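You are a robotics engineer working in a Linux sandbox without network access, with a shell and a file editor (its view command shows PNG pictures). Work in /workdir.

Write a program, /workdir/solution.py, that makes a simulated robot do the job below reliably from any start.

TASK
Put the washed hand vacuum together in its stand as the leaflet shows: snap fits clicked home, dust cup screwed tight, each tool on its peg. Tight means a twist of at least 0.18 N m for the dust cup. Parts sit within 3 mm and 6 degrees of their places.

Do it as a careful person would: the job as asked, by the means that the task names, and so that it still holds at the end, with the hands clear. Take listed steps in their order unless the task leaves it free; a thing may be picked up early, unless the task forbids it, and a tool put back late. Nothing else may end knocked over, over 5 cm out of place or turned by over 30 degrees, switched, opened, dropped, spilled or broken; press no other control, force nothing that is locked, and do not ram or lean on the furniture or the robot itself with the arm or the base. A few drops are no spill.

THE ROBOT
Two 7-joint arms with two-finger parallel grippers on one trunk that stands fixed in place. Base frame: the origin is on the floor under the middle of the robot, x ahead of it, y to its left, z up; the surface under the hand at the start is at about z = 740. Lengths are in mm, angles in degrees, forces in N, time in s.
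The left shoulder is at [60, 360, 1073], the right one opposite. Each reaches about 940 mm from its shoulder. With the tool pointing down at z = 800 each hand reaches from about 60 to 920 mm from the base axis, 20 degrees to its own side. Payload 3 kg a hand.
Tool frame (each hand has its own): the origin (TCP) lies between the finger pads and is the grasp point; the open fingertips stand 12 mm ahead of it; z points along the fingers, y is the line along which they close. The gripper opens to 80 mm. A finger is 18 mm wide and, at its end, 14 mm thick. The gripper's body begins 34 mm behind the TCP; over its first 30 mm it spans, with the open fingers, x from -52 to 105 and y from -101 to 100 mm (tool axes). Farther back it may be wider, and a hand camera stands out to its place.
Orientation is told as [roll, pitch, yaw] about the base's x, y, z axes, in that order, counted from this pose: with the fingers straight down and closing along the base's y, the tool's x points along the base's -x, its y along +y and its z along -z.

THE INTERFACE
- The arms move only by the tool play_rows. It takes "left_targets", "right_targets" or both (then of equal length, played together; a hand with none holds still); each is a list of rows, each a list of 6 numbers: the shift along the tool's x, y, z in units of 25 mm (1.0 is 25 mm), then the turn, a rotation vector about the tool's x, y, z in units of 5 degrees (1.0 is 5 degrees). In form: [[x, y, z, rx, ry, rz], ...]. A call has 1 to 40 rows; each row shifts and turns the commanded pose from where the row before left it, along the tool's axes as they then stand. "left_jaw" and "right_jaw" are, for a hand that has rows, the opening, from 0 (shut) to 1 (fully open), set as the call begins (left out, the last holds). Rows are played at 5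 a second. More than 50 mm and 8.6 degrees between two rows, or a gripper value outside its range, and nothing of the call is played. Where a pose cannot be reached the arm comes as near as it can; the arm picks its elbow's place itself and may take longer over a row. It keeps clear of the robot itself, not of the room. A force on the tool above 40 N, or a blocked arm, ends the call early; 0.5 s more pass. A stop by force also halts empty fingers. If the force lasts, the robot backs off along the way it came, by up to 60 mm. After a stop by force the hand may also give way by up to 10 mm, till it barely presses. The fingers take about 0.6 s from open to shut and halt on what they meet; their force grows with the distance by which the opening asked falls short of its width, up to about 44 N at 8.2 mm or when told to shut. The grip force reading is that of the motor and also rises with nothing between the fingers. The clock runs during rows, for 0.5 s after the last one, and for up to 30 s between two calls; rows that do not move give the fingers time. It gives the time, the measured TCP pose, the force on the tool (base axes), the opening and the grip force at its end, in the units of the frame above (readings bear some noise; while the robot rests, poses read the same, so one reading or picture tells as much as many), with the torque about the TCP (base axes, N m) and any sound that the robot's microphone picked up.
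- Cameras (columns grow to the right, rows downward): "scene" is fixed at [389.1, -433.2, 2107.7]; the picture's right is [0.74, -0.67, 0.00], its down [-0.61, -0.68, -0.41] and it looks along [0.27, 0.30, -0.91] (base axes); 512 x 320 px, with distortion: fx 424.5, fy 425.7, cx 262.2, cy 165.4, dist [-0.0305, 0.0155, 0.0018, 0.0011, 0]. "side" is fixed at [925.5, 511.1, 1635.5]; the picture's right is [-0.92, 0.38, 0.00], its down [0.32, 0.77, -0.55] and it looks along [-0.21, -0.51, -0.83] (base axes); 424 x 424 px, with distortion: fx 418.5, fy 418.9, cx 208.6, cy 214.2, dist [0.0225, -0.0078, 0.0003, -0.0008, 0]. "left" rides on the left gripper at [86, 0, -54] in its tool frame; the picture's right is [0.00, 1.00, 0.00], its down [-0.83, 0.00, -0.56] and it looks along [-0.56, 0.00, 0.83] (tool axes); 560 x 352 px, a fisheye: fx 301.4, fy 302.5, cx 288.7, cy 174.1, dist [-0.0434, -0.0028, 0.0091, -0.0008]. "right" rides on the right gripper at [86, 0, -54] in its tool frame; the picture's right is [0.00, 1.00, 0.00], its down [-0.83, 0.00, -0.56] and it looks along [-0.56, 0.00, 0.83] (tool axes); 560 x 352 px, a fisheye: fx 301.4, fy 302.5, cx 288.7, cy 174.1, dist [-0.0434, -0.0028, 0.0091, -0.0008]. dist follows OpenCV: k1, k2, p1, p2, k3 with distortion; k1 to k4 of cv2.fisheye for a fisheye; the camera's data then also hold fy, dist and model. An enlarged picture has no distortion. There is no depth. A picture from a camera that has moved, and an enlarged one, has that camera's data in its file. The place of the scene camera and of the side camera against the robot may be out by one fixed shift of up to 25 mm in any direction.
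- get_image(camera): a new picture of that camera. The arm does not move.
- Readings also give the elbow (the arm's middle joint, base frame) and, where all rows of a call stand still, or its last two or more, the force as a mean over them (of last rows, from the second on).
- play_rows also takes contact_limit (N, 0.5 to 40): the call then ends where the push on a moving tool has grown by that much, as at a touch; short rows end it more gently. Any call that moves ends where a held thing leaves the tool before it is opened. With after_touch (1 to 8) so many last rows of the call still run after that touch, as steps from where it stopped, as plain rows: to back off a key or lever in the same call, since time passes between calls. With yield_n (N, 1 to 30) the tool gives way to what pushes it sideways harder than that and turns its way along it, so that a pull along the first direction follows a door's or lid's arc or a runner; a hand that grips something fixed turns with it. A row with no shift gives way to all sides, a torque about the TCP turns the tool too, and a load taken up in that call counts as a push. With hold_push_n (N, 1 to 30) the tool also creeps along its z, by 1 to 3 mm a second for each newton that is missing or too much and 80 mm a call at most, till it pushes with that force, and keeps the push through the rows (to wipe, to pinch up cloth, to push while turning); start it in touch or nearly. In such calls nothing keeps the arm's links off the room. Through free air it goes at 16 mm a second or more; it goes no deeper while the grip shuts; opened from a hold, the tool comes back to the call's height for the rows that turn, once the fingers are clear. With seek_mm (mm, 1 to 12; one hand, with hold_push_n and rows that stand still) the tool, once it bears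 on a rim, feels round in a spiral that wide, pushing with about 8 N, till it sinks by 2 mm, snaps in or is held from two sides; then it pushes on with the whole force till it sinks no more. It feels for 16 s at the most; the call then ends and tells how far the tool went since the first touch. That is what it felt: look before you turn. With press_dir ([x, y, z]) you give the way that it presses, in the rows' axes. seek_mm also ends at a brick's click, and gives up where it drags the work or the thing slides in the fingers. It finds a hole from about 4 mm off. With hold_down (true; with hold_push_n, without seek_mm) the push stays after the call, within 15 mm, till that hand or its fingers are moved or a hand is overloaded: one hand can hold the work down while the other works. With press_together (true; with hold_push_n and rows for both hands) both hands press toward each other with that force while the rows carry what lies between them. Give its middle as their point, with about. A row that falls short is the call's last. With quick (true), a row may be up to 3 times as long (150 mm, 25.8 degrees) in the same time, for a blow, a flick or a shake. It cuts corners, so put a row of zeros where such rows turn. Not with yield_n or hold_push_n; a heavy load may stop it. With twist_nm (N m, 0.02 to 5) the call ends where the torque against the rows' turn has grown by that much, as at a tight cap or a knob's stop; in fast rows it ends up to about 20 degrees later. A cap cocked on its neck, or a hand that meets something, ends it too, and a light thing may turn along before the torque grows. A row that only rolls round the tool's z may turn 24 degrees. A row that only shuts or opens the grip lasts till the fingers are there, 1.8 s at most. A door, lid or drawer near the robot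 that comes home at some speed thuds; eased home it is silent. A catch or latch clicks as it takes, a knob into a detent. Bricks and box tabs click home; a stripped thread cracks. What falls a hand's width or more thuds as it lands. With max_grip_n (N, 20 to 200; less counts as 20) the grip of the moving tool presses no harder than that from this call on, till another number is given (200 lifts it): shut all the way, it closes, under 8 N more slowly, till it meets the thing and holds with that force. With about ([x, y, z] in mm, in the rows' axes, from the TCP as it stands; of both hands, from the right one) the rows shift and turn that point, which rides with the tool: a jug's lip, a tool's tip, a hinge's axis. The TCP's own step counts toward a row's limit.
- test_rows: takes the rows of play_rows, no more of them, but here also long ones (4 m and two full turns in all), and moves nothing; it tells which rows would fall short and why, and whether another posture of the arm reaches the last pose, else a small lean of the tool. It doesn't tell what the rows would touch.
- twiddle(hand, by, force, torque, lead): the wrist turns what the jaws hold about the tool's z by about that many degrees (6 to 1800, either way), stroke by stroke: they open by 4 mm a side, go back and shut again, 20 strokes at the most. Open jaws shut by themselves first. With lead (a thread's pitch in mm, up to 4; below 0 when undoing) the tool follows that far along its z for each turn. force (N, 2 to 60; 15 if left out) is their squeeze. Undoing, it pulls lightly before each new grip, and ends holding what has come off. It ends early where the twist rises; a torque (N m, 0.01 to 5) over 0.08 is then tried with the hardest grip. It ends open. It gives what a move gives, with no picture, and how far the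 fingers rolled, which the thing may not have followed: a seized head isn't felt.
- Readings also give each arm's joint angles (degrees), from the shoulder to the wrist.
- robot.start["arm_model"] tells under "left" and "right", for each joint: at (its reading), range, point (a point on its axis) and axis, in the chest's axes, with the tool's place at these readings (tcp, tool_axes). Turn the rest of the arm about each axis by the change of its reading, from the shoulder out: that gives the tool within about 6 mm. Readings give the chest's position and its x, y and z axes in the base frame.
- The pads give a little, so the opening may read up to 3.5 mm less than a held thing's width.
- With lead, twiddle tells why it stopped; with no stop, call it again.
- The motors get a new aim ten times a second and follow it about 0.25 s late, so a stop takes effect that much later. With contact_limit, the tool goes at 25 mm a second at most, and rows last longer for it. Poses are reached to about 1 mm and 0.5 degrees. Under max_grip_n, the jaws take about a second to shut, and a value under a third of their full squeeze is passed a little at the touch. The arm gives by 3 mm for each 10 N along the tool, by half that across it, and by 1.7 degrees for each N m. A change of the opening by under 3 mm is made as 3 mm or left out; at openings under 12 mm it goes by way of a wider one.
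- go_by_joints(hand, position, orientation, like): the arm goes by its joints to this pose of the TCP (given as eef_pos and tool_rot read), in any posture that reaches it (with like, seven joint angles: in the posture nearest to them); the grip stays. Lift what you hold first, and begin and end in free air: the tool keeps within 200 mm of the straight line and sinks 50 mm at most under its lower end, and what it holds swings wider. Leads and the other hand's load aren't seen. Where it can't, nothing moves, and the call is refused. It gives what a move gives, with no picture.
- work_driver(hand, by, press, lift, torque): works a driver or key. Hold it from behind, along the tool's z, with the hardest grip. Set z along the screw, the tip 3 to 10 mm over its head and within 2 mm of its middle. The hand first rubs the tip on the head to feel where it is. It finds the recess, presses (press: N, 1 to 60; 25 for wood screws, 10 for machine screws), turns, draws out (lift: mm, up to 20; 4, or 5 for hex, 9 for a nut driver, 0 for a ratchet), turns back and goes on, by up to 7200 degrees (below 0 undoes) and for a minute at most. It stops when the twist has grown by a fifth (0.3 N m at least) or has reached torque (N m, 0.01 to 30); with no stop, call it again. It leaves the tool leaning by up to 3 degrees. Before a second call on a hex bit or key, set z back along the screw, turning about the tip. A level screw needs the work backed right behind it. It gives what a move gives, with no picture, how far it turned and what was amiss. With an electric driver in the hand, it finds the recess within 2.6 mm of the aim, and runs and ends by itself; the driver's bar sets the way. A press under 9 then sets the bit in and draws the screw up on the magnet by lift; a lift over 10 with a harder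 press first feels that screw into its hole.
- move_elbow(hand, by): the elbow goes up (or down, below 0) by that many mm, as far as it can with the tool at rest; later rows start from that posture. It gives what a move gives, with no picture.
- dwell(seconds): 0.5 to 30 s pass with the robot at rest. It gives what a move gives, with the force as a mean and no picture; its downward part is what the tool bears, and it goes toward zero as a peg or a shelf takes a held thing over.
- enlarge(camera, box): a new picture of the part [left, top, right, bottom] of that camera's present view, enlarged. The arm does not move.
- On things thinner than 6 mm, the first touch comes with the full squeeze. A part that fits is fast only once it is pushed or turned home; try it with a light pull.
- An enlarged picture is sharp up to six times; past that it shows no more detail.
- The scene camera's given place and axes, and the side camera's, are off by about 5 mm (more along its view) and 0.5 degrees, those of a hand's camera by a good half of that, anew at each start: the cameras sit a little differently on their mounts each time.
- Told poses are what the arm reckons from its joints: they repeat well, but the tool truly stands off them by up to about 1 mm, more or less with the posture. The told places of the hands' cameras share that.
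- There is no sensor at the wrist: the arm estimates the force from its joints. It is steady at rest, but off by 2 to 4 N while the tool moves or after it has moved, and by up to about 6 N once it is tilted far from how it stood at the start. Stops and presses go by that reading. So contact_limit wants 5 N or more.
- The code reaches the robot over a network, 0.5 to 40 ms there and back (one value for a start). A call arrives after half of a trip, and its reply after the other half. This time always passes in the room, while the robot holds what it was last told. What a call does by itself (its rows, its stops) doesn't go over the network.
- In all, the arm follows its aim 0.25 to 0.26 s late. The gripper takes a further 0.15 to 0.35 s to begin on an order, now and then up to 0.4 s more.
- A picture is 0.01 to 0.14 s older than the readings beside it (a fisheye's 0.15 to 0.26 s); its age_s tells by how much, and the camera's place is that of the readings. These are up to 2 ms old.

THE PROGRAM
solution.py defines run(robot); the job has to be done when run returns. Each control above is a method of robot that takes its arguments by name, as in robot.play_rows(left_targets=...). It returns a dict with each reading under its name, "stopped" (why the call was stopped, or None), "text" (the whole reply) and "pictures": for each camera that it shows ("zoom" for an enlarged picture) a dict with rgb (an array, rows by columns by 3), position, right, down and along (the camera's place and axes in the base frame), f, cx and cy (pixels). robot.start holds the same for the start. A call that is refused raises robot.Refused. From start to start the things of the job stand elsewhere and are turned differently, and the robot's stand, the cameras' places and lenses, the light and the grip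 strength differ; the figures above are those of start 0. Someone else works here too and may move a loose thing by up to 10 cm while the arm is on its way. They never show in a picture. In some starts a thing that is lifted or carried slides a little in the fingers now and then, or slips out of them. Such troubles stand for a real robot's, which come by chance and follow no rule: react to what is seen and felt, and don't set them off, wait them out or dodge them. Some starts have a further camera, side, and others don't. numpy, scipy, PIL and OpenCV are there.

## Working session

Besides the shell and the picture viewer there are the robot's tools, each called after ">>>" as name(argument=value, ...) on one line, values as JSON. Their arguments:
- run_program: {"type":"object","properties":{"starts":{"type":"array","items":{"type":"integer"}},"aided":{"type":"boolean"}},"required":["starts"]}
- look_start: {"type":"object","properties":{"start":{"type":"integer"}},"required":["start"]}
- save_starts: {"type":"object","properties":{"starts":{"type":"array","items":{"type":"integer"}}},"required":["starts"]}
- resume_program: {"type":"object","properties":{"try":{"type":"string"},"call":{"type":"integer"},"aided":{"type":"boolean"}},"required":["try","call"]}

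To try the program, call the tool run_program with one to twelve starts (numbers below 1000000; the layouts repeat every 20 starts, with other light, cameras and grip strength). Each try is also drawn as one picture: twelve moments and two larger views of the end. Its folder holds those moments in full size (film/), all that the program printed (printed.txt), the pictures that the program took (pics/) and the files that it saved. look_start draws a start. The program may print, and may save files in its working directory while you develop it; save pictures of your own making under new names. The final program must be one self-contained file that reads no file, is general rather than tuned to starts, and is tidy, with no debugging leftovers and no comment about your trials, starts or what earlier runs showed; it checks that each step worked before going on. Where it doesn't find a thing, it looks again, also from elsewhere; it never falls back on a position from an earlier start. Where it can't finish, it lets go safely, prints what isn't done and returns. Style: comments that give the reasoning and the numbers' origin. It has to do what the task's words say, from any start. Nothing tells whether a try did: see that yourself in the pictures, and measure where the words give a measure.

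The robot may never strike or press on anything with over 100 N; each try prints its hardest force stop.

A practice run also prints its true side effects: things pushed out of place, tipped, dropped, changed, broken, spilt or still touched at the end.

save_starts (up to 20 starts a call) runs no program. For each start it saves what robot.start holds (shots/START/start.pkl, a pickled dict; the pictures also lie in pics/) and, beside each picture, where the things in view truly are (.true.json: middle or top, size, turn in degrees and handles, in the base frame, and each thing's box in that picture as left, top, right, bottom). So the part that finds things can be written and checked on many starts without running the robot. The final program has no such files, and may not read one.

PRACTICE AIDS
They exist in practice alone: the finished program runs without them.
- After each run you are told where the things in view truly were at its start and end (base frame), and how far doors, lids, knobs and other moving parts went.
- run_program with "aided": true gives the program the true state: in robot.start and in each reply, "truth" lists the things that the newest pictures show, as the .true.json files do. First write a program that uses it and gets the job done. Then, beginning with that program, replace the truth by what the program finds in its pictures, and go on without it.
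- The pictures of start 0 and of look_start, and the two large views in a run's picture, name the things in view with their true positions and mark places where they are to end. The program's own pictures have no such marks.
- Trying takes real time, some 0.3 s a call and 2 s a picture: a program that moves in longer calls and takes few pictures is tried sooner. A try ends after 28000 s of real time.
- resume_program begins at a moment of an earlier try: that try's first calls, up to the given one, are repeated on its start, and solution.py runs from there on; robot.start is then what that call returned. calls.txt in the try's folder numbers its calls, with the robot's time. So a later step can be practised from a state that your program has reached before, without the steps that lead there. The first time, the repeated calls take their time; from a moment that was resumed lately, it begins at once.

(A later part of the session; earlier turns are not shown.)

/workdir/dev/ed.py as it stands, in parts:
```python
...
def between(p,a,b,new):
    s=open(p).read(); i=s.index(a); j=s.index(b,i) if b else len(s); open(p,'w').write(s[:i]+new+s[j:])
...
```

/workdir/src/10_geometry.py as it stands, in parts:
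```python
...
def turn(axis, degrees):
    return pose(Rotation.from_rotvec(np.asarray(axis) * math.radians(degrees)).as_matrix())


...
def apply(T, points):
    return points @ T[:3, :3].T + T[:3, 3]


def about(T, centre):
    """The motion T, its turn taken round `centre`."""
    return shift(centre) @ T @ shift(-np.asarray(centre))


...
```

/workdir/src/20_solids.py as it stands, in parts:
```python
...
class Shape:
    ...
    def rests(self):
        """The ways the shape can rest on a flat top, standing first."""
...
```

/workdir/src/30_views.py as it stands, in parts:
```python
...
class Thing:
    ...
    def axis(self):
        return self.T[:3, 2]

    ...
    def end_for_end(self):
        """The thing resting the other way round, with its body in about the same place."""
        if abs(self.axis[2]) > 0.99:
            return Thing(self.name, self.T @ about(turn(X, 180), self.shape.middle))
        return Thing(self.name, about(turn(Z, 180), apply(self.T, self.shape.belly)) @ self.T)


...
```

```bash
cd /workdir && cat src/70_*
```

```text
# ======================================================================================
# Planning grasps and paths
# ======================================================================================

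# T: the tool in the part's frame. width: of the part between the pads.
Grasp = namedtuple("Grasp", "cost T width")
# Where a hand takes or leaves a part: the part's pose, how far above it the hand arrives, and in what posture.
Station = namedtuple("Station", "cost part rise posture")
Move = namedtuple("Move", "cost name to_seat arm grasp source target")

EASY_POSTURE = np.array([0, 25, 0, 100, 0, 55, 0.0])        # elbow up, hand down over the table
# Starts for the search of postures: the forearm rolled either way, the hand rolled either way.
SEEDS = np.array([EASY_POSTURE + (0, 0, 0, 0, forearm, 0, hand) for forearm in (0, -115, 115) for hand in (-135, -30, 70)])
SECOND_GRIP = 2.0       # what it costs to set a part down and take it anew; an easy move costs under 1, an awkward one 4
STROKE = 90             # degrees that the cup is turned with one grip; a longer stroke would magnify a miss of its axis
RING_DROP = 10.0        # the ring is let go this far up the neck, where the fingertips are still above the motor's body


def grasp_at(name, lean, height, closing=0, shallow=0):
    """Pinches the part at that height, the hand leaning from its axis; above zero, the camera is on the side of its top."""
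    T = shift(0, 0, height) @ turn(Z, closing) @ shift(shallow * np.sign(lean), 0, 0) @ turn(Y, lean) @ DOWN @ shift(0, 0, -PAD)
    x, y, z = apply(inverse(T), SHAPES[name].edge_at).T
    width = 2 * np.abs(y[(np.abs(x) < 9) & (z > -6.5) & (z < 12)]).max(initial=0)
    return Grasp(0.5 * (min(abs(lean), 180 - abs(lean)) / 45) ** 1.5 + shallow / 5, T, width)


@functools.lru_cache(maxsize=None)
def grasps_for(name):
    """The grasps that suit a part, cheapest first: straight along its axis is best."""
    shape, grasps = SHAPES[name], []
    for rank, pinch in enumerate(PARTS[name].pinches):
        height, *more = np.atleast_1d(pinch)
        width = min(grasp_at(name, lean, height, *more).width for lean in (0, 180))
        for lean in (0, -10, 10) if name == "ring" else range(-90, 91, 10) if name == "foam" else range(-170, 181, 10):
            # A leaning pad reaches lower with its corner, so it is lifted till it is off any shoulder there.
            lifted = (grasp_at(name, lean, height + lift, *more) for lift in range(7))
            grasp = next((g for g in lifted if g.width < width + 1.5), grasp_at(name, lean, height, *more))
            behind_pads = box_balls([BODY_BOXES[0], *finger_boxes(grasp.width - 4)[[1, 2, 4, 5]]], 4, 0)
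            if shape.distance(apply(grasp.T, behind_pads[:, :3] + 3 * Z)).min() > 0:
                grasps.append(grasp._replace(cost=grasp.cost + (2.0 if name == "ring" else 0.2) * rank))
    if 30 < shape.height < 70:      # by its two ends, for when it has rolled up against something
        grasps.append(Grasp(3, shift(shape.middle) @ turn(Y, -90) @ turn(Z, 90) @ shift(0, 0, -PAD), shape.height))
        grasps.append(grasps[-1]._replace(T=grasps[-1].T @ turn(Z, 180)))
    return sorted(grasps, key=lambda grasp: grasp.cost)


def posture_cost(chain, joints):
    """Postures near a joint's limit, or with the arm stretched, leave no room for corrections."""
    spare = np.minimum(joints - chain.low, chain.high - joints)
    return (np.sum(np.maximum(1 - spare / 25, 0) ** 2, 1) + np.maximum((60 - joints[:, 3]) / 22, 0) ** 2
            + 0.1 * np.sum(((joints - EASY_POSTURE) / 90) ** 2, 1))


def postures_for(chain, goals, seeds=SEEDS):
    """The best posture for each goal, and its cost (infinite if out of reach)."""
    joints, reached = chain.solve(np.repeat(goals, len(seeds), 0), np.tile(seeds, (len(goals), 1)), 25, margin=8)
    cost = np.where(reached & (joints[:, 3] > 35), posture_cost(chain, joints), np.inf).reshape(len(goals), -1)
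    return joints.reshape(len(goals), -1, 7)[np.arange(len(goals)), cost.argmin(1)], cost.min(1)


class Planner:
    RISES = np.array([0, 12, 28, 48, 72, 100, 130, 165, 200])       # heights at which the way down is checked

    def __init__(self, bench, arms):
        self.bench, self.arms = bench, arms
        self.failed = []        # grasps that have led to trouble: others are tried before them

    def stations(self, name, parts, grasp, opening, least_rise=0, arms=None, steepest=95, skip=None):
        """Of these poses of a part, the best for each arm to come straight down on with this grasp.

        Gives a dict from arm to Station, without the arms that can't do it.
        """
        tools = parts @ grasp.T
        tilt = np.degrees(np.arccos(np.clip(-tools[:, 2, 2], -1, 1)))
        hand, skip, fits = hand_balls(round(opening)), skip or (name,), tilt <= steepest
        if fits.any():
            fits[fits] = self.bench.clearance(placed(hand, tools[fits]), skip) > 0
        if not fits.any():
            return {}
        parts, tools, tilt, balls = parts[fits], tools[fits], tilt[fits], placed(hand, tools[fits])
        room = np.array([self.bench.clearance(balls + (0, 0, rise, 0), skip) for rise in self.RISES])
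        lowest = np.minimum((balls[..., 2] - balls[..., 3]).min(1), Thing(name, parts[0]).foot)
        # The hand arrives above all loose parts, and with room to spare for the swing of a move by the joints.
        free = (lowest + self.RISES[:, None] > OVERHEAD) & (self.RISES[:, None] >= least_rise) & (room > 12)
        level = free.argmax(0)
        room = np.where(free.any(0), np.minimum.accumulate(room)[level, np.arange(len(level))], -1)
        cost = 2 * np.maximum(1 - room / 8, 0) ** 2 + 0.3 * (tilt / 45) ** 2 + np.where(room > 0, 0, np.inf)
        hovers = tools.copy()
        hovers[:, 2, 3] += self.RISES[level]
        best = {}
        for arm in arms or self.arms:
            low, strain = postures_for(arm.chain, tools)
            high, reached = arm.chain.solve(hovers, low, margin=8)
            links = np.concatenate([arm.chain.link_balls(low), arm.chain.link_balls(high)], 1)
            good = reached & (np.abs(high - low).max(1) < 45) & (high[:, 3] > 35) & (self.bench.clearance(links) > 0)
            total = np.where(good, cost + (strain + posture_cost(arm.chain, high)) / 2, np.inf)
            k = total.argmin()
            if total[k] < np.inf:
                best[arm] = Station(total[k], parts[k], self.RISES[level[k]], high[k])
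        return best

    @staticmethod
    def alike(name, T, any_heading=False):
        """The poses of a part that can't be told from T (or, where it is to stand free, any heading)."""
        degrees = np.arange(0, 360, 15 if SHAPES[name].round or any_heading and T[2, 2] > 0.99 else 180)
        if SHAPES[name].round and abs(T[2, 2]) < 0.85:       # a lying part can be taken from above only
            degrees = heading(T[2]) + np.add.outer((0, 180), (0, -4, 4, -8, 8, -14, 14, -22, 22)).ravel()
        poses = np.array([T @ turn(Z, d) for d in degrees])
        if name in SOFT and T[2, 2] < 0.5:
            poses = np.concatenate([poses, poses @ about(turn(X, 180), SHAPES[name].middle)])
        return poses

    def move(self, name, source, target, to_seat, worst=np.inf):
        """The cheapest way for one hand to take the part at `source` and leave it at `target`, or None."""
        best = None
        sources, targets = self.alike(name, source), self.alike(name, target, not to_seat)
        for grasp in grasps_for(name):
            if grasp.cost + 0.5 > min(worst, best.cost if best else np.inf):
                break
            if (targets @ grasp.T)[:, 2, 2].min() > 0.1:      # the hand would end up pointing upward
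                continue
            takes = self.stations(name, sources, grasp, grasp.width + 10, 48, steepest=72)
            leaves = takes and self.stations(name, targets, grasp, grasp.width + 7,
                                             PARTS[name].travel + 22 if to_seat else 28, list(takes))
            for arm, leave in leaves.items():
                cost = grasp.cost + takes[arm].cost + leave.cost + 0.7 * sum(grasp is g for g in self.failed)
                if cost < min(worst, best.cost if best else np.inf):
                    best = Move(cost, name, to_seat, arm, grasp, takes[arm], leave)
        return best

    def stand_up(self, name, T, spots, worst=np.inf):
        """The move that stands a part on the first of the spots that can be got at, or None."""
        return next(filter(None, (self.move(name, T, shift(spot), False, worst) for spot in spots)), None)

    def onward(self, name, T, worst=np.inf):
        """The move from T to the seat, or else to a free place where the part stands and can be taken anew; or None."""
        bench = self.bench
        seat = raised(bench.seat(name), RING_DROP if name == "ring" else 0)
        direct = self.move(name, T, seat, True, worst)
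        # A second grip is worth it only if the direct move is a poor one.
        limit = (direct.cost if direct else worst) - SECOND_GRIP
        spots = (spot for spot in bench.free_spots(name, SHAPES[name].radius)[:4] if self.move(name, shift(spot), seat, True, limit))
        halt = self.stand_up(name, T, spots, limit) if limit > 2.5 else None
        return halt._replace(cost=halt.cost + SECOND_GRIP) if halt else direct

    def lay_down(self, name):
        """The move that lays a part on a free place, pointing so that it can be taken on from there; or None.

        That is for parts that lie where no leaning hand gets at them, or that stand on their heads:
        no hand can turn those over in one go.
        """
        shape, best = SHAPES[name], None
        sides = sorted((rest for rest in shape.rests() if abs(rest[2, 2]) < 0.7), key=lambda rest: apply(rest, shape.middle)[2])
        for side, spot in itertools.product(sides, self.bench.free_spots(name, shape.bound)[:6]):
            for degrees in range(0, 360, 45):
                halt, worst = shift(spot) @ turn(Z, degrees) @ side, best.cost if best else np.inf
                there = self.move(name, self.bench.things[name].T, halt, False, worst - 1)
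                onward = there and self.onward(name, halt, worst - there.cost)
                if onward:
                    best = there._replace(cost=there.cost + onward.cost)
            if best:
                break
        return best

    def first_move(self, name):
        """The next move on a part's way to its seat, or None."""
        bench, part = self.bench, self.bench.things[name]
        move = self.onward(name, part.T) or self.lay_down(name)
        # Perhaps a neighbour is in the way: the nearest that can be moved is set aside, well clear of the vacuum.
        for other in sorted((bench.things[n] for n in bench.loose()), key=lambda other: other.distance(part.skin).min()):
            if not move and other.name not in (name, "ring") and other.distance(part.skin).min() < 70:
                spots = [spot for spot in bench.free_spots(other.name, other.shape.radius) if np.linalg.norm(spot - part.centre) > 130]
                spots.sort(key=lambda spot: np.linalg.norm(spot - bench.seat("battery")[:3, 3]) < 200)
                move = self.stand_up(other.name, other.T, spots[:8]) or self.lay_down(other.name)
        return move

    def shove(self, name):
        """How shut fingers can push on one end of a lying part till it can be taken: (arm, grasp, station, way)."""
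        bench, part, plans = self.bench, self.bench.things[name], []
        core = apply(part.T, part.shape.skin * (0.4, 0.4, 1))       # this must pass freely; what the rest grazes guides it
        from_above = grasp_at(name, 90, part.shape.belly[2])
        for sign, roll in itertools.product((1, -1), (90, -90)):
            # The back of a 14 mm finger starts 5 mm behind the part, its tip 3 mm past the part's axis.
            behind = part.shape.middle - sign * (part.shape.middle + 19 * Z)
            push = Grasp(0, shift(behind) @ turn(Y, -90) @ turn(Z, roll) @ shift(0, 0, -9), 0)
            for arm, start in self.stations(name, self.alike(name, part.T), push, 0, steepest=30).items():
                for length in range(20, 260, 20):
                    way = length * sign * unit(part.axis * (1, 1, 0))
                    there = shift(way) @ start.part
                    if (not self.stations(name, there[None], push, 0, arms=[arm])
                            or part.centre[0] + way[0] < bench.things["stand"].centre[0] - APRON
                            or any(t.distance(core + way).min() < 0 for t in bench.things.values() if t is not part)):
                        break
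                    takes = self.stations(name, self.alike(name, there), from_above, min(from_above.width + 24, 80))
                    trouble = min((take.cost for take in takes.values()), default=10 - length / 50)
                    plans.append((start.cost + length / 100 + trouble, arm, push, start, way))
        if not plans:
            raise Trouble(f"no hand can get at the {name}")
        return min(plans, key=lambda plan: plan[0])[1:]

    def viewpoint(self, thing, end_on=False):
        """From where a hand's camera has a near, free, new view of a thing, or of one of its ends: (arm, pose, posture)."""
        others, back = self.bench.others(thing), inverse(thing.T)
        # The hand points down and stands back, so that the thing is seen 35 degrees from the vertical, past the fingers.
        tools = np.array([shift(*thing.centre[:2], z) @ turn(Z, yaw) @ DOWN
                          @ shift(0.7 * (z - CAMERA[2] - thing.centre[2]) - CAMERA[0], 0, 0)
                          for z in max(thing.skin[:, 2].max() + 50, 920) + np.array([0, 55, 110]) for yaw in range(0, 360, 20)])
        tools = tools[self.bench.clearance(placed(hand_balls(80), tools)) > 15]
        cost = []
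        for eye in tools[:, :3, :3] @ CAMERA + tools[:, :3, 3]:
            points = apply(thing.T, thing.shape.skin[thing.shape.skin_seen_from(apply(back, eye))[:60]])
            hidden = np.any([np.zeros(len(points)), *(o.shape.blocks(*(apply(inverse(o.T), p) for p in (points, eye)))
                                                      for o in others)], 0).mean()
            stale = sum(max(1 - np.linalg.norm(eye - used) / 120, 0) for name, used in self.bench.used_eyes if name == thing.name)
            cost.append(8 * hidden + 2 * stale + np.linalg.norm(eye - thing.centre) / 100
                        - 8 * end_on * abs(unit(eye - thing.centre) @ thing.axis))
        choices = []
        for arm in self.arms if len(tools) else ():
            postures, strain = postures_for(arm.chain, tools, SEEDS[:3])
            total = np.where(self.bench.clearance(arm.chain.link_balls(postures)) > 0, strain + cost, np.inf) \
                + np.linalg.norm(arm.T[:3, 3] - thing.centre) / 300
            choices.append((total.min(), arm, tools[total.argmin()], postures[total.argmin()]))
        if not any(choice[0] < np.inf for choice in choices):
            raise Trouble(f"no camera can get near the {thing.name}")
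        return min(choices, key=lambda choice: choice[0])[1:]

    def screwing(self):
        """Who holds the motor from the side and who turns the cup from above: (arm, grasp, station) for each."""
        hold, twist = grasp_at("motor", 86, 14), grasp_at("cup", 0, 50)
        motors, cups = (self.alike(name, self.bench.things[name].T) for name in ("motor", "cup"))
        plans = []
        for holder, turner in itertools.permutations(self.arms):
            # The turner's stroke begins at one heading of the cup and ends some headings before it.
            tools = cups @ twist.T
            first, first_cost = postures_for(turner.chain, tools, SEEDS[:3])
            ends = np.roll(tools, STROKE // 15, 0)
            last, reached = turner.chain.solve(ends, first + STROKE * np.eye(7)[6] * (turner.chain.axis[6] @ turner.chain.tool[:3, 2]))
            strain = np.where(reached, first_cost + posture_cost(turner.chain, last), np.inf)
            k = strain.argmin()
            turning = strain[k] < np.inf and self.stations("cup", cups[k:k + 1], twist, twist.width + 8, 48, [turner]).get(turner)
            if not turning:
                continue
            swept = np.concatenate([*turner.chain.link_balls(np.array([first[k], last[k], turning.posture])),
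                                    *placed(WRIST_BALLS, tools[k:k + 1])])
            for motor in motors:
                holding = self.stations("motor", motor[None], hold, hold.width + 12, 48, [holder], skip=("motor", "ring")).get(holder)
                if holding:
                    low, _ = holder.chain.solve((motor @ hold.T)[None], holding.posture)
                    room = gaps(holder.chain.link_balls(low)[0], swept).min()
                    if room > 0:
                        plans.append((holding.cost + strain[k] / 2 + max(1 - room / 60, 0),
                                      (holder, hold, holding), (turner, twist, turning)))
        if not plans:
            raise Trouble("the two hands can't both get at the vacuum")
        return min(plans, key=lambda plan: plan[0])[1:]

    def path(self, arm, goal, posture):
        """Postures to pass on a free way to the goal: straight in the joints if that is clear, else round about."""
        start, balls = arm.joints, arm.balls()
        other = next(a for a in self.arms if a is not arm)
        beside = np.concatenate([other.chain.link_balls(other.joints[None])[0], placed(other.balls()[::12], other.T[None])[0]])

        def clear(a, b):
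            joints = np.linspace(a, b, math.ceil(np.abs(b - a).max() / 2.5) + 2)
            tools = arm.chain.forward(joints)[0]
            hand, links = placed(balls, tools), arm.chain.link_balls(joints)
            both = np.concatenate([hand[:, ::12], links], 1)
            room = np.min([self.bench.clearance(np.concatenate([hand, links], 1)), gaps(both, beside).min((1, 2)) - 10,
                           (hand[..., 2] - hand[..., 3]).min(1) - OVERHEAD + 15,
                           (hand[..., 0] - hand[..., 3]).min(1) - 230], 0)       # the trunk is behind that
            # The way may be no tighter than its two ends, and keeps 25 mm of room where it is far from both.
            far = [np.linalg.norm(tools[:, :3, 3] - T[:3, 3], axis=1) for T in (arm.T, goal)]
            wanted = np.minimum(25, np.minimum(*(np.minimum(end_room, 10) - 5 + mm / 8
                                                 for end_room, mm in zip(ends or (room[0], room[-1]), far))))
            return np.all(room > wanted), (room[0], room[-1])

        ends = None
        straight, ends = clear(start, posture)
        if straight:
            return [start, posture]
        ways = [[start, EASY_POSTURE + (0, -25, 0, 15, 0, 10, (start[6] + posture[6]) / 2), posture]]
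        for height in (930, 980, 1030, 1080, 1130):
            ups, reached = arm.chain.solve(np.array([raised(T, max(height - T[2, 3], 0)) for T in (arm.T, goal)]),
                                           np.array([start, posture]))
            if reached.all():
                ways += [[start, ups[0], posture], [start, ups[1], posture], [start, *ups, posture],
                         [start, ups[0], ways[0][1], ups[1], posture]]
        random = np.random.default_rng(0)
        ways += [[start, np.clip((start + posture) / 2 + random.normal((0, -15, 0, 0, 0, 0, 0), 25),
                                 arm.chain.low + 10, arm.chain.high - 10), posture] for _ in range(80)]
        for way in sorted(ways, key=lambda way: np.linalg.norm(np.diff(way, axis=0) * (2, 2, 2, 2, 1, 1, 0.5), axis=1).sum()):
            if all(clear(a, b)[0] for a, b in zip(way, way[1:])):
                return way
        raise Trouble(f"no free way for the {arm.side} arm")
```

```bash
cd /workdir && sed -n 1,330p src/80_*
```

```text
# ======================================================================================
# The job
# ======================================================================================

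# Tool poses (x, y outward, yaw) for looking over the table from above the leaflet and the finished
# vacuum. Each spot shows from several sides. The second round is for things that the first one misses.
SURVEYS = (((700, 450, -90), (720, 180, -90), (640, 100, 0), (720, 30, 90), (700, 250, 90), (580, 350, 0)),
           ((560, 540, 0), (760, 560, -45), (780, 300, -20), (770, 90, 30), (520, 20, 45), (500, 240, 0), (520, 420, 90)))
SURVEY_Z = 1020
PARKING = (420, 420, 1060)

TRIES = 7               # fresh starts that each part gets
GRIP = 30               # N: pads at this force carry about 40 N of push, more than any snap fit wants
PRESS = 32              # N: snap fits want up to 25, and the robot stops itself at 40
STIFFNESS = np.array([6.7, 6.7, 1.7])       # N per mm that the aim lies beyond a blocked tool
TIGHT = 0.45            # N m: the 0.18 asked for, with room for the reading's 0.1 of noise
# Where to aim next when a part lands on a rim: mm toward the camera, which is the less sure direction, and across.
# The steps are as wide as the narrowest chamfer.
SEARCH = 1.2 * np.array([(0, 0), (1, 0), (-1, 0), (0, 1), (0, -1), (2, 0), (-2, 0), (1.5, 1.5), (-1.5, 1.5), (1.5, -1.5), (-1.5, -1.5)])


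class Job:
    def __init__(self, robot):
        self.link = Link(robot)
        self.arms = [Arm(self.link, side) for side in ("left", "right")]
        self.bench = Bench()
        self.planner = Planner(self.bench, self.arms)
        self.carrying = None        # the move that is under way
        self.tamped = set()         # the parts that have been pressed with the fingertips since they were put on
        self.tight = False

    # ---- getting about ----

    def travel(self, arm, goal, posture=None):
        if posture is None:
            (posture,), (cost,) = postures_for(arm.chain, goal[None], np.vstack([SEEDS, arm.joints]))
            if cost == np.inf:
                raise Trouble(f"out of the {arm.side} arm's reach")
        way = self.planner.path(arm, goal, posture)
        # The robot finds its own way within a hop, so the hops are kept short.
        stops = [joints for a, b in zip(way, way[1:])
                 for joints in np.linspace(a, b, math.ceil(np.abs((b - a) / (30, 30, 30, 30, 45, 45, 70)).max()) + 1)[1:]]
        for joints in stops[:-1]:
            arm.hop(arm.chain.forward(joints[None])[0][0], joints)
        arm.hop(goal, posture)
        arm.play([Arm.STILL] * 3)       # a picture is a quarter of a second old

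    def park(self, arm):
        goal = shift(np.array(PARKING) * (1, arm.outward, 1)) @ DOWN
        if apart(arm.T, goal)[0] > 20:
            self.travel(arm, goal)

    def give_way_to(self, arm):
        self.park(next(other for other in self.arms if other is not arm))

    def withdraw(self, arm):
        """Lifts the hand, wherever it is, till it is clear of everything."""
        balls = placed(arm.balls(), np.array([raised(arm.T, rise) for rise in Planner.RISES]))
        free = (self.bench.clearance(balls) > 12) & ((balls[..., 2] - balls[..., 3]).min(1) > OVERHEAD)
        if not free[0]:
            arm.step(0, 0, Planner.RISES[free.argmax() if free.any() else -1], contact_limit=2 * TOUCH)

    # ---- looking ----

    def survey(self):
        """Maps the table. Parts that are still where the map has them aren't searched for again."""
        bench, views = self.bench, []
        for poses in SURVEYS:
            for arm in self.arms:
                self.give_way_to(arm)
                arm.jaws(80)        # open fingers hide the least
                for x, y, yaw in poses:
                    self.travel(arm, shift(x, y * arm.outward, SURVEY_Z) @ turn(Z, yaw * arm.outward) @ DOWN)
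                    views.append(arm.look())
            if not bench.find_supports(views):
                continue
            bench.calibrate(views, (6, 4, 2.5, 1.5))
            bench.forget_moved(views)
            self.search(bench.missing(), views)
            if bench.begun and poses is SURVEYS[0]:
                if bench.due() in bench.missing():      # it may have got onto its seat, where no search of the table finds it
                    bench.things[bench.due()] = Thing(bench.due(), bench.seat(bench.due()))
                    self.secure(bench.due())
                self.search(self.check_seated(bench.suspects), views)
                bench.suspects.clear()
            if not bench.missing():
                return
        if "stand" not in bench.things:
            raise Trouble("the stand isn't to be seen")

    def search(self, names, views):
        """Finds these parts in the views. Doubtful finds get a close look, and the next best is tried if they fail it."""
        bench = self.bench
        for _ in range(3):
            doubtful = bench.find_parts(names, views)
            bench.calibrate(views, (2.5, 1.5, 1))
            bench.settle()
            for thing in sorted((bench.things[name] for name in doubtful), key=lambda thing: thing.centre[1]):
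                try:
                    # Chance edges can pass for a lying part from one side, but hardly from two.
                    for _ in range(1 if thing.axis[2] > 0.99 else 2):
                        self.confirm(thing, self.go_and_see(thing).look(thing.skin))
                except Trouble:
                    bench.refute(thing)
            names = [name for name in doubtful if name not in bench.things]
            if not names:
                return

    def go_and_see(self, thing, end_on=False):
        """Brings a hand to where its camera sees the thing well, and gives that arm."""
        arm, goal, posture = self.planner.viewpoint(thing, end_on)
        self.bench.used_eyes.append((thing.name, apply(goal, CAMERA)))
        self.give_way_to(arm)
        self.travel(arm, goal, posture)
        return arm

    def check_ends(self, name):
        """A round body fits its picture end for end, too. A close look onto one end tells which way it points."""
        thing = self.bench.things[name]
        ways = [copy.copy(thing), thing.end_for_end()]
        view = self.go_and_see(thing, end_on=True).look(np.concatenate([way.skin for way in ways]))
        shares = [refit(way, [view], resting_slack(way, 1), self.bench.others(thing)) for way in ways]
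        thing.T = ways[np.argmax(shares)].T
        self.confirm(thing, view)
        if name == "filter" and wrong_end(thing, view, self.bench.others(thing)):
            thing.T = thing.end_for_end().T

    def check_seated(self, names):
        """Looks whether these parts are still in their places. Gives those that are gone from there."""
        bench = self.bench
        names = [name for name in bench.seated if name in names]
        for name in names:
            bench.seated.remove(name)
            self.secure(name)
            if name not in bench.seated:
                print(f"The {name} isn't in its place any more.")
        return [name for name in names if name not in bench.things]

    def confirm(self, thing, view):
        """Makes sure that a close view shows a resting thing about where the map has it, and puts the map right."""
        bench, seen = self.bench, copy.copy(thing)
        share = refit(seen, [view], resting_slack(thing, 1), bench.others(thing))
        if thing.name not in bench.seated:      # nothing else can have taken the place of a seated part
            share *= plausible(seen, view, bench.others(thing))
        if share < SEEN[thing.name]:
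            bench.refute(thing)
            raise Trouble(f"the {thing.name} isn't where it was")
        thing.T = seen.T

    def sight_load(self, arm, view):
        """Finds how the part lies in the fingers: it can shift along the pads and swivel between them."""
        axes, pads, trials = arm.T[:3, :3], apply(arm.T, PAD * Z), []
        for slide, swivel in itertools.product((0, 10), (0, -20, 20)):
            load = arm.load
            load.T = shift(0, 0, -slide) @ about(turn(axes[:, 1], swivel), pads) @ load.T
            trials.append((refit(load, [view], (1, 0.3, 1, 0.5, 2.5, 0.5), self.bench.others(load), axes), load.T))
            if trials[0][0] > SEEN[arm.held]:       # it is about where it was
                break
        share, T = max(trials, key=lambda trial: trial[0])
        if share < SEEN[load.name]:
            if arm.opening < arm.held_width - 4 or arm.reading("grip_force") < 0.25:      # nothing is between the pads
                arm.held = None
            raise Trouble(f"the {load.name} isn't in the fingers as it should be")
        arm.grip = inverse(arm.T) @ T

    def sight_seat(self, name, view, load=()):
        """Finds what the part goes onto, if the view shows it."""
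        bench = self.bench
        receiver = bench.things[PARTS[name].onto]
        before, others = receiver.T, [*bench.others(receiver), *load]
        if len(visible_edges(receiver, view, others)) < 40:
            return
        share = refit(receiver, [view], (1, 1, 0.3, 0.01, 0.01, 0.01 if receiver.shape.round else 0.2), others)
        moved = apply(receiver.T @ inverse(before), bench.seat(name)[:3, 3]) - bench.seat(name)[:3, 3]
        if share < SEEN[receiver.name] or np.linalg.norm(moved) > 8:
            receiver.T = before
            bench.refute(receiver)
            raise Trouble(f"the {receiver.name} isn't where it was")
        for other in ["stand", *bench.seated]:
            if bench.things[other] is not receiver:
                bench.things[other].T = shift(moved) @ bench.things[other].T

    def mouth(self, name):
        """Points round the top of what the part goes onto."""
        seat = self.bench.seat(name)
        return apply(seat, np.array(list(itertools.product((-26, 26), (-26, 26), (PARTS[name].travel, PARTS[name].travel - 20)))))

    # ---- taking and leaving ----

    def come_down(self, arm, thing, grasp, station, opening, rises=None):
        """Brings the open hand down over a part, aiming by two pictures on the way."""
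        thing.T = station.part
        arm.jaws(opening)
        self.travel(arm, raised(thing.T @ grasp.T, station.rise), station.posture)
        views = []
        for rise in rises or (station.rise, 32):
            arm.reach(raised(thing.T @ grasp.T, rise), contact_limit=TOUCH)
            views.append(arm.look(thing.skin))
            self.confirm(thing, views[-1])
        refit(thing, views, resting_slack(thing, 1), self.bench.others(thing))

    def pinch_lightly(self, arm, width, least, most):
        """Grips a soft part with a force between these two, so that it stays about round.

        The jaws miss the opening asked by up to 1 mm and push with 5.4 N for each mm, and they make no
        small changes. So they open and shut again until the force is right.
        """
        ask = width - 0.4
        for tries in range(25):
            arm.jaws(ask, max_grip_n=200)
            force, dent = arm.reading("grip_force"), width - arm.opening
            if force <= least:
                ask -= 0.2 + 0.3 * max(-dent, 0)
            elif force >= most or dent > 1.5 + tries / 5:
                ask += np.clip((force - (least + most) / 2) / 8, 0.2, 0.5)
            else:
                return
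            arm.jaws(width + 5)
        raise Trouble("the jaws find no light grip")

    def take(self, move):
        name, arm, grasp, thing = move.name, move.arm, move.grasp, self.bench.things[move.name]
        self.give_way_to(arm)
        self.come_down(arm, thing, grasp, move.source, grasp.width + 10)
        self.planner.failed.append(grasp)       # till the part is let go as planned
        arm.reach(thing.T @ grasp.T, pace=5, contact_limit=TOUCH)
        if name == "ring":
            self.pinch_lightly(arm, grasp.width, 0.35, 1.5)
        elif name == "foam":
            self.pinch_lightly(arm, grasp.width - 1.5, 0.6, 2.8)
        else:
            arm.jaws(0, max_grip_n=GRIP)
        if abs(arm.opening - grasp.width) > 4.5:
            raise Trouble(f"the fingers closed to {arm.opening:.0f} mm on the {name}")
        arm.held, arm.held_width, arm.grip = name, arm.opening, inverse(grasp.T)
        self.carrying = move._replace(source=move.source._replace(part=thing.T))
        self.bench.picked_up(name)
        self.tamped.discard(name)
        if name == "cup":
            self.tight, self.bench.screwed = False, 0.0
        arm.reach(raised(thing.T @ grasp.T, 14), pace=2)
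        arm.reach(raised(thing.T @ grasp.T, move.source.rise))
        self.sight_load(arm, arm.look(arm.load.skin))

    def let_go(self, arm, rise):
        load = Thing(arm.held, arm.load.T)
        arm.jaws(self.carrying.grasp.width + 7)
        self.bench.things[load.name], arm.held, self.carrying = load, None, None
        arm.reach(raised(arm.aim, rise), contact_limit=2 * TOUCH)

    def put_down(self, arm, station):
        """Leaves the held part on a free place."""
        def tool(rise):
            return raised(station.part, rise) @ inverse(arm.grip)

        name = arm.held
        self.travel(arm, tool(station.rise), station.posture)
        try:
            self.sight_load(arm, arm.look(arm.load.skin))
        except Trouble as trouble:      # if it is still there, it is set down by feel and not dropped
            print(trouble)
        if not arm.line(tool(25), contact_limit=TOUCH):
            arm.line(tool(-0.5), pace=2, contact_limit=TOUCH)
        self.let_go(arm, station.rise)
        self.bench.things[name].T = station.part

    def latched(self, name):
        """Whether all snap fits up to this part have been heard to click, and none to pop open since."""
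        due = sum(PARTS[other].snaps for other in {name, *self.bench.seated})
        return self.link.sounds.count("snap") - self.link.sounds.count("pop") >= due

    def press(self, arm, name, idle, force, depth):
        """Pushes straight down, up to that force, by `depth` at most or till the awaited click; then eases off."""
        start, aim, awaited = arm.T[:3, 3], arm.aim, not self.latched(name)
        for _ in range(16):
            load, moved = arm.force - idle, arm.T[:3, 3] - start
            if load[2] > force - 1 or -moved[2] > depth or awaited and self.latched(name):
                break
            # Under load the arm also gives sideways; that would tip the work, so it is steered back.
            if arm.step(*0.7 * (load / STIFFNESS - moved)[:2], -min(2.5, (force - load[2]) / STIFFNESS[2])):
                break
        arm.line(raised(aim, arm.T[2, 3] - aim[2, 3]))

    def insert(self, arm, station):
        """Lowers the held part into its place and presses it home."""
        name = arm.held
        part = PARTS[name]

        def tool(rise, aside=(0, 0)):
            seat = self.bench.seat(name)
            return shift(*aside, rise) @ pose(station.part[:3, :3], seat[:3, 3]) @ inverse(arm.grip)

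        def look():
            view = arm.look(np.concatenate([arm.load.skin, self.mouth(name)]))
            self.sight_load(arm, view)
            self.sight_seat(name, view, [arm.load])

        def lower(rise, aside):
            """Goes down to that height over the seat, or till the part bears on something. Gives the height reached."""
            for _ in range(3):
                stopped = arm.line(tool(rise, aside), pace=1.5, contact_limit=TOUCH)
                if not stopped or "left the tool" not in stopped:
                    break
            if name in SOFT and rise > 0:       # these slide in the fingers before the arm feels a rim
                self.sight_load(arm, arm.look(arm.load.skin))
            return arm.load.T[2, 3] - self.bench.seat(name)[2, 3]

        end = RING_DROP if name == "ring" else 0
        self.travel(arm, tool(end + station.rise), station.posture)
        # A hand that leans far has the seat under its camera's chin; it stands back for the first look.
        back = -50 * arm.T[:2, 2] * (arm.T[2, 0] > 0.5)
        arm.reach(tool(end + station.rise, back))
        look()
        arm.reach(tool(end + station.rise))
        toward = unit((apply(arm.T, CAMERA) - arm.load.centre) * (1, 1, 0))
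        for aside in SEARCH @ np.array([toward, np.cross(Z, toward)])[:, :2]:
            arm.reach(tool(part.travel + 6), contact_limit=TOUCH)
            look()
            arm.reach(tool(part.travel + 3, aside), contact_limit=TOUCH)
            idle = arm.force
            gap = lower(max(part.snug - 6, end), aside)
            if gap < part.snug - 3:
                break
            arm.step(0, 0, part.travel + 5 - gap, pace=3)
        else:
            raise Trouble(f"the {name} doesn't go in")
        # From here the part is guided. If it binds, the hand gives way to it; drawn out, it would take the others along.
        for _ in range(3):
            if gap > end + 2:
                self.ease(arm, idle)
```

```bash
cd /workdir && sed -n 330,570p src/80_*; cat dev/exp.py; cat dev/resume.py; cat dev/ed.py
```

```text
                self.ease(arm, idle)
                gap = lower(end - 0.5, (arm.aim[:2, 3] - tool(0)[:2, 3]))
        if part.snaps and not self.latched(name):
            self.press(arm, name, idle, PRESS, gap + 6)
        self.let_go(arm, station.rise)

    def tamp(self, name):
        """Presses a part home with the fingertips. Those for the ring and the foam straddle what these are on."""
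        thing, opening = self.bench.things[name], dict(ring=42, foam=27).get(name, 0)
        grasp = Grasp(0, shift(0, 0, thing.shape.height) @ DOWN @ shift(0, 0, -12), opening)
        upright = raised(self.bench.seat(name), max(thing.centre[2] - thing.shape.middle[2] - self.bench.seat(name)[2, 3], 0))
        choices = self.planner.stations(name, Planner.alike(name, upright), grasp, opening, 28, skip=(name, PARTS[name].onto))
        if not choices:
            raise Trouble(f"no hand can press on the {name}")
        arm, station = min(choices.items(), key=lambda item: item[1].cost)
        self.give_way_to(arm)
        arm.jaws(opening, max_grip_n=200)
        self.travel(arm, raised(station.part @ grasp.T, station.rise), station.posture)
        arm.reach(raised(station.part @ grasp.T, 8), contact_limit=TOUCH)
        idle, home = arm.force, self.bench.seat(name)[2, 3] + thing.shape.height + 12
        arm.step(0, 0, home - 1 - arm.T[2, 3], pace=1.5, contact_limit=TOUCH)
        hard = PARTS[name].snaps or name not in SOFT and not self.latched(name)
        self.press(arm, name, idle, PRESS + 3 if hard else TOUCH, arm.T[2, 3] - home + 3)
        arm.reach(raised(arm.aim, station.rise))
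        arm.jaws(40)
        self.tamped.add(name)
        return arm

    def sight_on_seat(self, arm, name):
        """Looks for a part at its seat and on the way there. Gives the pose that the picture shows, or None."""
        bench, part = self.bench, PARTS[name]
        seat, others = bench.seat(name), bench.others(bench.things[name])
        view = arm.look(np.concatenate([Thing(name, seat).skin, Thing(name, raised(seat, part.snug)).skin, self.mouth(name)]))
        trials = []
        for rise in np.linspace(0, part.snug, part.snug // 10 + 1):       # it may have stuck on the way
            trial = Thing(name, raised(seat, rise))
            share = refit(trial, [view], (0.3, 0.3, 1.5, 1.5, 1.5, 0.01 if trial.shape.round else 2), others)
            trials.append((share * plausible(trial, view, others) - 0.05 * (rise > 0), trial.T))
        share, T = max(trials, key=lambda trial: trial[0])
        return T if share > SEEN[name] else None

    def sits_home(self, name, T):
        """The task allows 3 mm and 6 degrees.

        A part that is right down is held centred and upright by what it is on, closer than a picture
        could tell. So it is the height that counts, and for a flat nozzle the heading.
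        """
        off = inverse(self.bench.seat(name)) @ T
        return (math.hypot(*off[:2, 3]) < 4 and angle(off[:3, 2], Z) < 8 and abs(off[2, 3]) < 2.5
                and (SHAPES[name].round or abs(heading(off[:3, 0])) < 5))

    def secure(self, name, arm=None):
        """Checks a part that should be on its seat, and presses it home if need be.

        The first look is from where the given hand stands. Nothing is concluded against the part
        without a second look from elsewhere. The map gets the pose that the pictures show, or none.
        """
        bench, thing, home = self.bench, self.bench.things[name], False
        for tamps in range(3):
            shown = None
            for second in (False, True):
                T = self.sight_on_seat(arm if arm and not second else self.go_and_see(thing), name)
                shown = shown if T is None else T
                if T is not None and self.sits_home(name, T):
                    break
            if shown is None:
                break
            thing.T = shown
            # A tamp is harder than any snap fit wants, so after one the picture is proof enough.
            home = self.sits_home(name, shown) and (self.latched(name) or not PARTS[name].snaps or name in self.tamped)
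            if home or tamps == 2:
                break
            arm = self.tamp(name)
        # A part that has clicked home or is screwed tight is never taken up again: the whole vacuum would come along.
        if not home and (self.latched(name) if PARTS[name].snaps else name == "cup" and self.tight):
            print(f"The {name} is fast, though the pictures don't show it in its place.")
            thing.T, home = bench.seat(name), True
        if home:
            thing.T = pose(bench.seat(name)[:3, :3], (*thing.centre[:2], bench.seat(name)[2, 3]))
            bench.seated.append(name)
        elif shown is None:
            del bench.things[name]

    def shove(self, name):
        """Slides a part that no fingers can get round into the open, and finds it anew."""
        arm, push, station, way = self.planner.shove(name)
        self.give_way_to(arm)
        arm.jaws(0)
        self.travel(arm, raised(station.part @ push.T, station.rise), station.posture)
        arm.reach(station.part @ push.T, pace=5, contact_limit=TOUCH)
        self.bench.lost[name] = self.bench.things.pop(name).centre + way
        arm.step(way, pace=4, contact_limit=TOUCH)
        arm.step(-4 * unit(way))
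        self.withdraw(arm)
        self.survey()

    def install(self, name):
        """Brings a part home. That may take several moves: a neighbour set aside, a second grip."""
        bench = self.bench
        for _ in range(7):
            if name not in bench.things:
                raise Trouble(f"the {name} isn't to be seen")
            if name not in SOFT and (name == "filter" or name in bench.lost or bench.things[name].axis[2] < 0.9):
                self.check_ends(name)
            move = self.planner.first_move(name)
            if move:
                self.take(move)
                (self.insert if move.to_seat else self.put_down)(move.arm, move.target)
                self.planner.failed.pop()
                if move.to_seat:
                    self.secure(name, move.arm)
            else:
                self.shove(name)
            if name in bench.seated:
                return
        raise Trouble(f"the {name} won't go home")

    # ---- the dust cup's thread ----

    def ease(self, arm, idle):
        """Moves a gripping hand sideways till it hardly pushes on the work."""
        load = (arm.force - idle) * (1, 1, 0)
        if np.linalg.norm(load) > 2.5:
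            arm.step(load / STIFFNESS)

    def screw_cup(self):
        """One hand holds the motor, which would turn along in the stand; the other turns the cup."""
        bench = self.bench
        (holder, hold, holding), (turner, twist, turning) = self.planner.screwing()
        motor, cup = bench.things["motor"], bench.things["cup"]
        self.park(turner)
        self.come_down(holder, motor, hold, holding, hold.width + 12, (24, 0))      # from higher up, the cup hides it
        holder.reach(motor.T @ hold.T, pace=5, contact_limit=TOUCH)
        holder_idle = holder.force
        holder.jaws(0, max_grip_n=20)       # slips at about 0.65 N m, so the thread can't be stripped
        if abs(holder.opening - hold.width) > 3.5:
            raise Trouble("the hand missed the motor")
        self.ease(holder, holder_idle)
        self.come_down(turner, cup, twist, turning, twist.width + 8)
        start = cup.T @ twist.T

        def torques():
            return np.array([turner.reading("torque")[2], -holder.reading("torque")[2]])

        def roll(degrees, **limits):
            before = turner.aim
            stopped = turner.line(before @ turn(Z, degrees) @ shift(0, 0, CUP_THREAD * degrees / 360), turn_pace=3, **limits)
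            bench.screwed += apart(before, turner.aim)[1]
            return stopped

        while not self.tight:
            if bench.screwed > 720:
                raise Trouble("the cup's thread doesn't take")
            turner.reach(start, pace=5, turn_pace=8, contact_limit=TOUCH if turner.T[2, 3] > start[2, 3] + 5 else None)
            idle, slack = turner.force, torques()
            turner.jaws(0, max_grip_n=GRIP)
            if abs(turner.opening - twist.width) > 3.5:
                raise Trouble("the hand missed the cup")
            self.ease(turner, idle)
            turner.step(0, 0, -3)        # 5 N, so that the thread catches
            for _ in range(2):
                stopped = roll(STROKE / 2, twist_nm=0.3)
                self.ease(turner, idle)
                # The twist grows by 0.13 N m a degree once the cup is down on the ring.
                for _ in range(8 if stopped or np.mean(torques() - slack) > 0.2 else 0):
                    if np.mean(torques() - slack) > TIGHT:
                        self.tight = True
                        break
                    roll(1.5)
                if self.tight:
                    break
            turner.jaws(twist.width + 8)
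            turner.aim = turner.T
        cup.T = bench.seat("cup")
        turner.reach(raised(turner.aim, turning.rise), contact_limit=2 * TOUCH)
        self.park(turner)
        holder.jaws(hold.width + 12)
        holder.reach(raised(holder.aim, holding.rise), contact_limit=2 * TOUCH)
        if not self.latched("cup"):       # a sideways push has unlatched the motor
            self.tamp("cup")

    # ---- the whole ----

    def recover(self):
        """Frees both hands after trouble, the upper one first."""
        move = self.carrying
        if move:
            self.bench.lost[move.name] = move.arm.T[:3, 3]
        for arm in sorted(self.arms, key=lambda arm: -arm.T[2, 3]):
            try:
                # A held part goes back where it came from, unless it is so far on that it would pull the others off.
                if arm.held and apart(arm.load.T, self.bench.seat(arm.held))[0] > PARTS[arm.held].snug - 3:
                    self.withdraw(arm)
                    self.put_down(arm, move.source)
                    del self.bench.lost[move.name]
            except Trouble as trouble:
                print(trouble)
            try:
                arm.held = None
                arm.jaws(min(arm.opening + 10, 80))
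                self.withdraw(arm)
                self.park(arm)
            except Trouble as trouble:
                print(trouble)
        self.carrying = None

    def undone(self):
        return [f"the {name} isn't in its place" for name in PARTS if name not in self.bench.seated] \
            + ["the cup isn't screwed tight"] * (not self.tight)

    def work(self):
        self.survey()
        for name in PARTS:
            if name not in self.bench.seated:
                self.install(name)
            if name == "cup" and not self.tight:
                self.screw_cup()
        self.check_seated(["cone", *PEG_X])
        for arm in self.arms:
            self.park(arm)
        if self.undone():
            raise Trouble("something has come off again")


def run(robot):
    job, setbacks = Job(robot), Counter()
    while max(setbacks.values(), default=0) < TRIES:
        try:
            job.work()
            print("The vacuum is put together.")
            return
        except Trouble as trouble:
            print(trouble)
            setbacks[job.bench.due()] += 1
            job.recover()
    print("Not done:", "; ".join(job.undone()))

_Job=Job
_run=run
def run(robot):
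    global Job
    job=prep(robot,'037_start20/state1257.pkl'); job.bench.lost['tube']=np.array([780,-250,900.])
    Job=lambda robot: job
    _run(robot)

import pickle as _pk2
def prep(robot,state=None):
    old=_pk2.load(open('/workdir/shots/9/start.pkl','rb'))
    st=dict(robot.start)
    for k in ('arm_model','chest axes','chest position'): st.setdefault(k,old[k])
    st['pictures']={h:robot.get_image(camera=h)['pictures'][h] for h in('left','right')}
    robot.start=st
    job=Job(robot)
    if state:
        n,things,seated,mounts,tight=_pk2.load(open('/workdir/runs/'+state,'rb'))
        job.bench.things={k:Thing(*v) for k,v in things.items()}; job.bench.seated=list(seated); job.tight,job.bench.screwed,job.link.sounds=tight; job.bench.begun=bool(seated)
        for a,m in zip(job.arms,mounts): a.mount.T=m
    return job
def sub(p,old,new,count=1):
    s=open(p).read(); assert old in s,(p,old); open(p,'w').write(s.replace(old,new,count))
def between(p,a,b,new):
    s=open(p).read(); i=s.index(a); j=s.index(b,i) if b else len(s); open(p,'w').write(s[:i]+new+s[j:])
J='src/80_job.py'; B='src/60_bench.py'; P='src/70_planner.py'; A='src/50_arm.py'; V='src/30_views.py'; F='src/35_finder.py'
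```

```bash
cd /workdir && export OMP_NUM_THREADS=1 OPENBLAS_NUM_THREADS=1 && python - <<'E'
exec(open('dev/ed.py').read())
between(V,'    def end_for_end(self):','class Mount:','''    def end_for_end(self):
        """The thing the other way round, with its body in about the same place."""
        if abs(self.axis[2]) > 0.99:
            return Thing(self.name, self.T @ about(turn(X, 180), self.shape.middle))
        if all(abs(rest[2, 2] - self.axis[2]) > 0.2 for rest in self.shape.rests()):      # it is propped on something
            return Thing(self.name, self.T @ about(turn(X, 180), self.shape.belly))
        return Thing(self.name, about(turn(Z, 180), apply(self.T, self.shape.belly)) @ self.T)


''')
E
cat dev/debug.py | head -80; ls runs/042_start529 | head -50; tail -5 runs/042_start529/calls.txt; grep -v '^\s*$' runs/042_start529/printed.txt | head -60
```

```text
# ---- debug ----
import time as _time, traceback as _tb, pickle as _pk
_NAMES={'battery pack':'battery','motor unit':'motor','sealing ring':'ring','pleated filter':'filter','foam sleeve':'foam','mesh strainer':'strainer','dust cup':'cup','nose cone':'cone','extension tube':'tube','crevice nozzle':'crevice','dusting brush':'brush','mattress nozzle':'mattress','vacuum stand':'stand'}
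_truth={}; _n=[0,0]; _f=[None]; _job=[None]
def _log(*a):
    if _f[0] is None: _f[0]=open('log.txt','w')
    print(*a,file=_f[0],flush=True)
def _r(v,d=1): return np.round(np.asarray(v,float),d).tolist()
_call=Link.call
def _dcall(self,control,**a):
    _n[0]+=1
    try: r=_call(self,control,**a)
    except Trouble as e: _log(_n[0],control,'REFUSED',e,a); raise
    for t in r.get('truth') or []: _truth[_NAMES.get(t['name'])]=t
    if 'left_eef_pos' in r:
        h=a.get('hand') or ('left' if 'left_targets' in a else 'right')
        extra=[l for l in r['text'].split('\n') if l.startswith('heard')]
        _log(_n[0],control[:4],h[0],'n%d'%len(a.get(h+'_targets',[])),r[h+'_eef_pos'],_r(r[h+'_tool_rot'],1),'F',r[h+'_wrist_force'],'Tz',r[h+'_torque'][2],'w',r[h+'_gripper_width'],r[h+'_grip_force'],(r['stopped'] or '')[:110],*extra, *([_r(np.array(r[h+'_joint angles'])-a['like'],0)] if 'like' in a and np.abs(np.array(r[h+'_joint angles'])-a['like']).max()>5 else []))
    return r
Link.call=_dcall
_refit=refit
def refit(thing,views,slack,others=(),axes=np.eye(3)):
    T0=thing.T; c0=thing.centre
    share=_refit(thing,views,slack,others,axes); _n[1]+=1
    t=_truth.get(thing.name)
    _log('   fit',_n[1],thing.name,'share %.2f'%share,'at',_r(thing.centre),'tilt %.1f'%angle(thing.axis,Z),'moved',_r(thing.centre-c0),'%.1f deg'%apart(T0,thing.T)[1],*(['| truth',_r(t['centre'],0),t['tilt'],'err',_r(thing.centre-t['centre'])] if t else []))
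    v=views[-1]; im=(255*(v.rgb[...,::-1]/255.)**.7).astype(np.uint8).copy()
    for u,w in v.pixels(apply(thing.T,thing.shape.edge_at[visible_edges(thing,v,others)]))[::2]: cv2.circle(im,(int(round(u*16)),int(round(w*16))),12,(0,255,0),-1,cv2.LINE_AA,4)
    cv2.putText(im,'%d %s %.2f'%(_n[1],thing.name,share),(5,20),0,.7,(0,255,255),2)
    cv2.imwrite('fit%03d.jpg'%_n[1],im)
    _pk.dump((thing.name,T0,thing.T,[(cv2.imencode('.png',v.rgb)[1],{k:x for k,x in v.picture.items() if k!='rgb'},v.mount.T,v.tool,v.opening) for v in views],slack,[(o.name,o.T) for o in others if o is not thing],axes,t),open('fit%03d.pkl'%_n[1],'wb'))
    return share
def _wrap(name):
    f=getattr(Job,name)
    def g(self,*a,**k):
        _job[0]=self
        _log('>>',name,*[x if isinstance(x,str) else x.side for x in a if isinstance(x,(str,Arm))],*['%s cost %.1f rise %d %d grasp %s'%(x.name,x.cost,x.source.rise,x.target.rise,_r(np.r_[x.grasp.T[:3,3],x.grasp.T[:3,2]],2)) for x in a if isinstance(x,Move)],'cpu %.0f'%_time.process_time())
        try: r=f(self,*a,**k)
        except Trouble as e: _log('!! TROUBLE in',name,e); raise
        if isinstance(r,(bool,np.bool_)): _log('<<',name,r)
        if name=='survey':
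            for n,t in self.bench.things.items(): _log('   map',n,_r(t.centre),round(angle(t.axis,Z)),*([_r(t.centre-_truth[n]['centre'])] if n in _truth else []))
        if name in('survey','install','screw_cup'):
            _pk.dump((_n[0],{k:(t.name,t.T) for k,t in self.bench.things.items()},self.bench.seated,[a.mount.T for a in self.arms],(self.tight,self.bench.screwed,self.link.sounds)),open('state%04d.pkl'%_n[0],'wb'))
        return r
    setattr(Job,name,g)
for _m in 'survey check_ends check_seated search secure take put_down insert press tamp install screw_cup recover'.split(): _wrap(_m)
calls.txt
film
film.png
fit001.jpg
fit001.pkl
fit002.jpg
fit002.pkl
fit003.jpg
fit003.pkl
fit004.jpg
fit004.pkl
fit005.jpg
fit005.pkl
fit006.jpg
fit006.pkl
fit007.jpg
fit007.pkl
fit008.jpg
fit008.pkl
fit009.jpg
fit009.pkl
fit010.jpg
fit010.pkl
fit011.jpg
fit011.pkl
fit012.jpg
fit012.pkl
fit013.jpg
fit013.pkl
fit014.jpg
fit014.pkl
fit015.jpg
fit015.pkl
fit016.jpg
fit016.pkl
fit017.jpg
fit017.pkl
fit018.jpg
fit018.pkl
fit019.jpg
fit019.pkl
fit020.jpg
fit020.pkl
fit021.jpg
fit021.pkl
fit022.jpg
fit022.pkl
fit023.jpg
fit023.pkl
fit024.jpg
540 946.6 s play_rows
541 948.4 s go_by_joints
542 950.8 s go_by_joints
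543 952.4 s go_by_joints
544 954.3 s play_rows
the battery slipped out of the fingers
the battery isn't to be seen
the battery isn't to be seen
the battery isn't to be seen
Not done: the battery isn't in its place; the motor isn't in its place; the ring isn't in its place; the filter isn't in its place; the foam isn't in its place; the strainer isn't in its place; the cup isn't in its place; the cone isn't in its place; the mattress isn't in its place; the brush isn't in its place; the crevice isn't in its place; the tube isn't in its place; the cup isn't screwed tight
```

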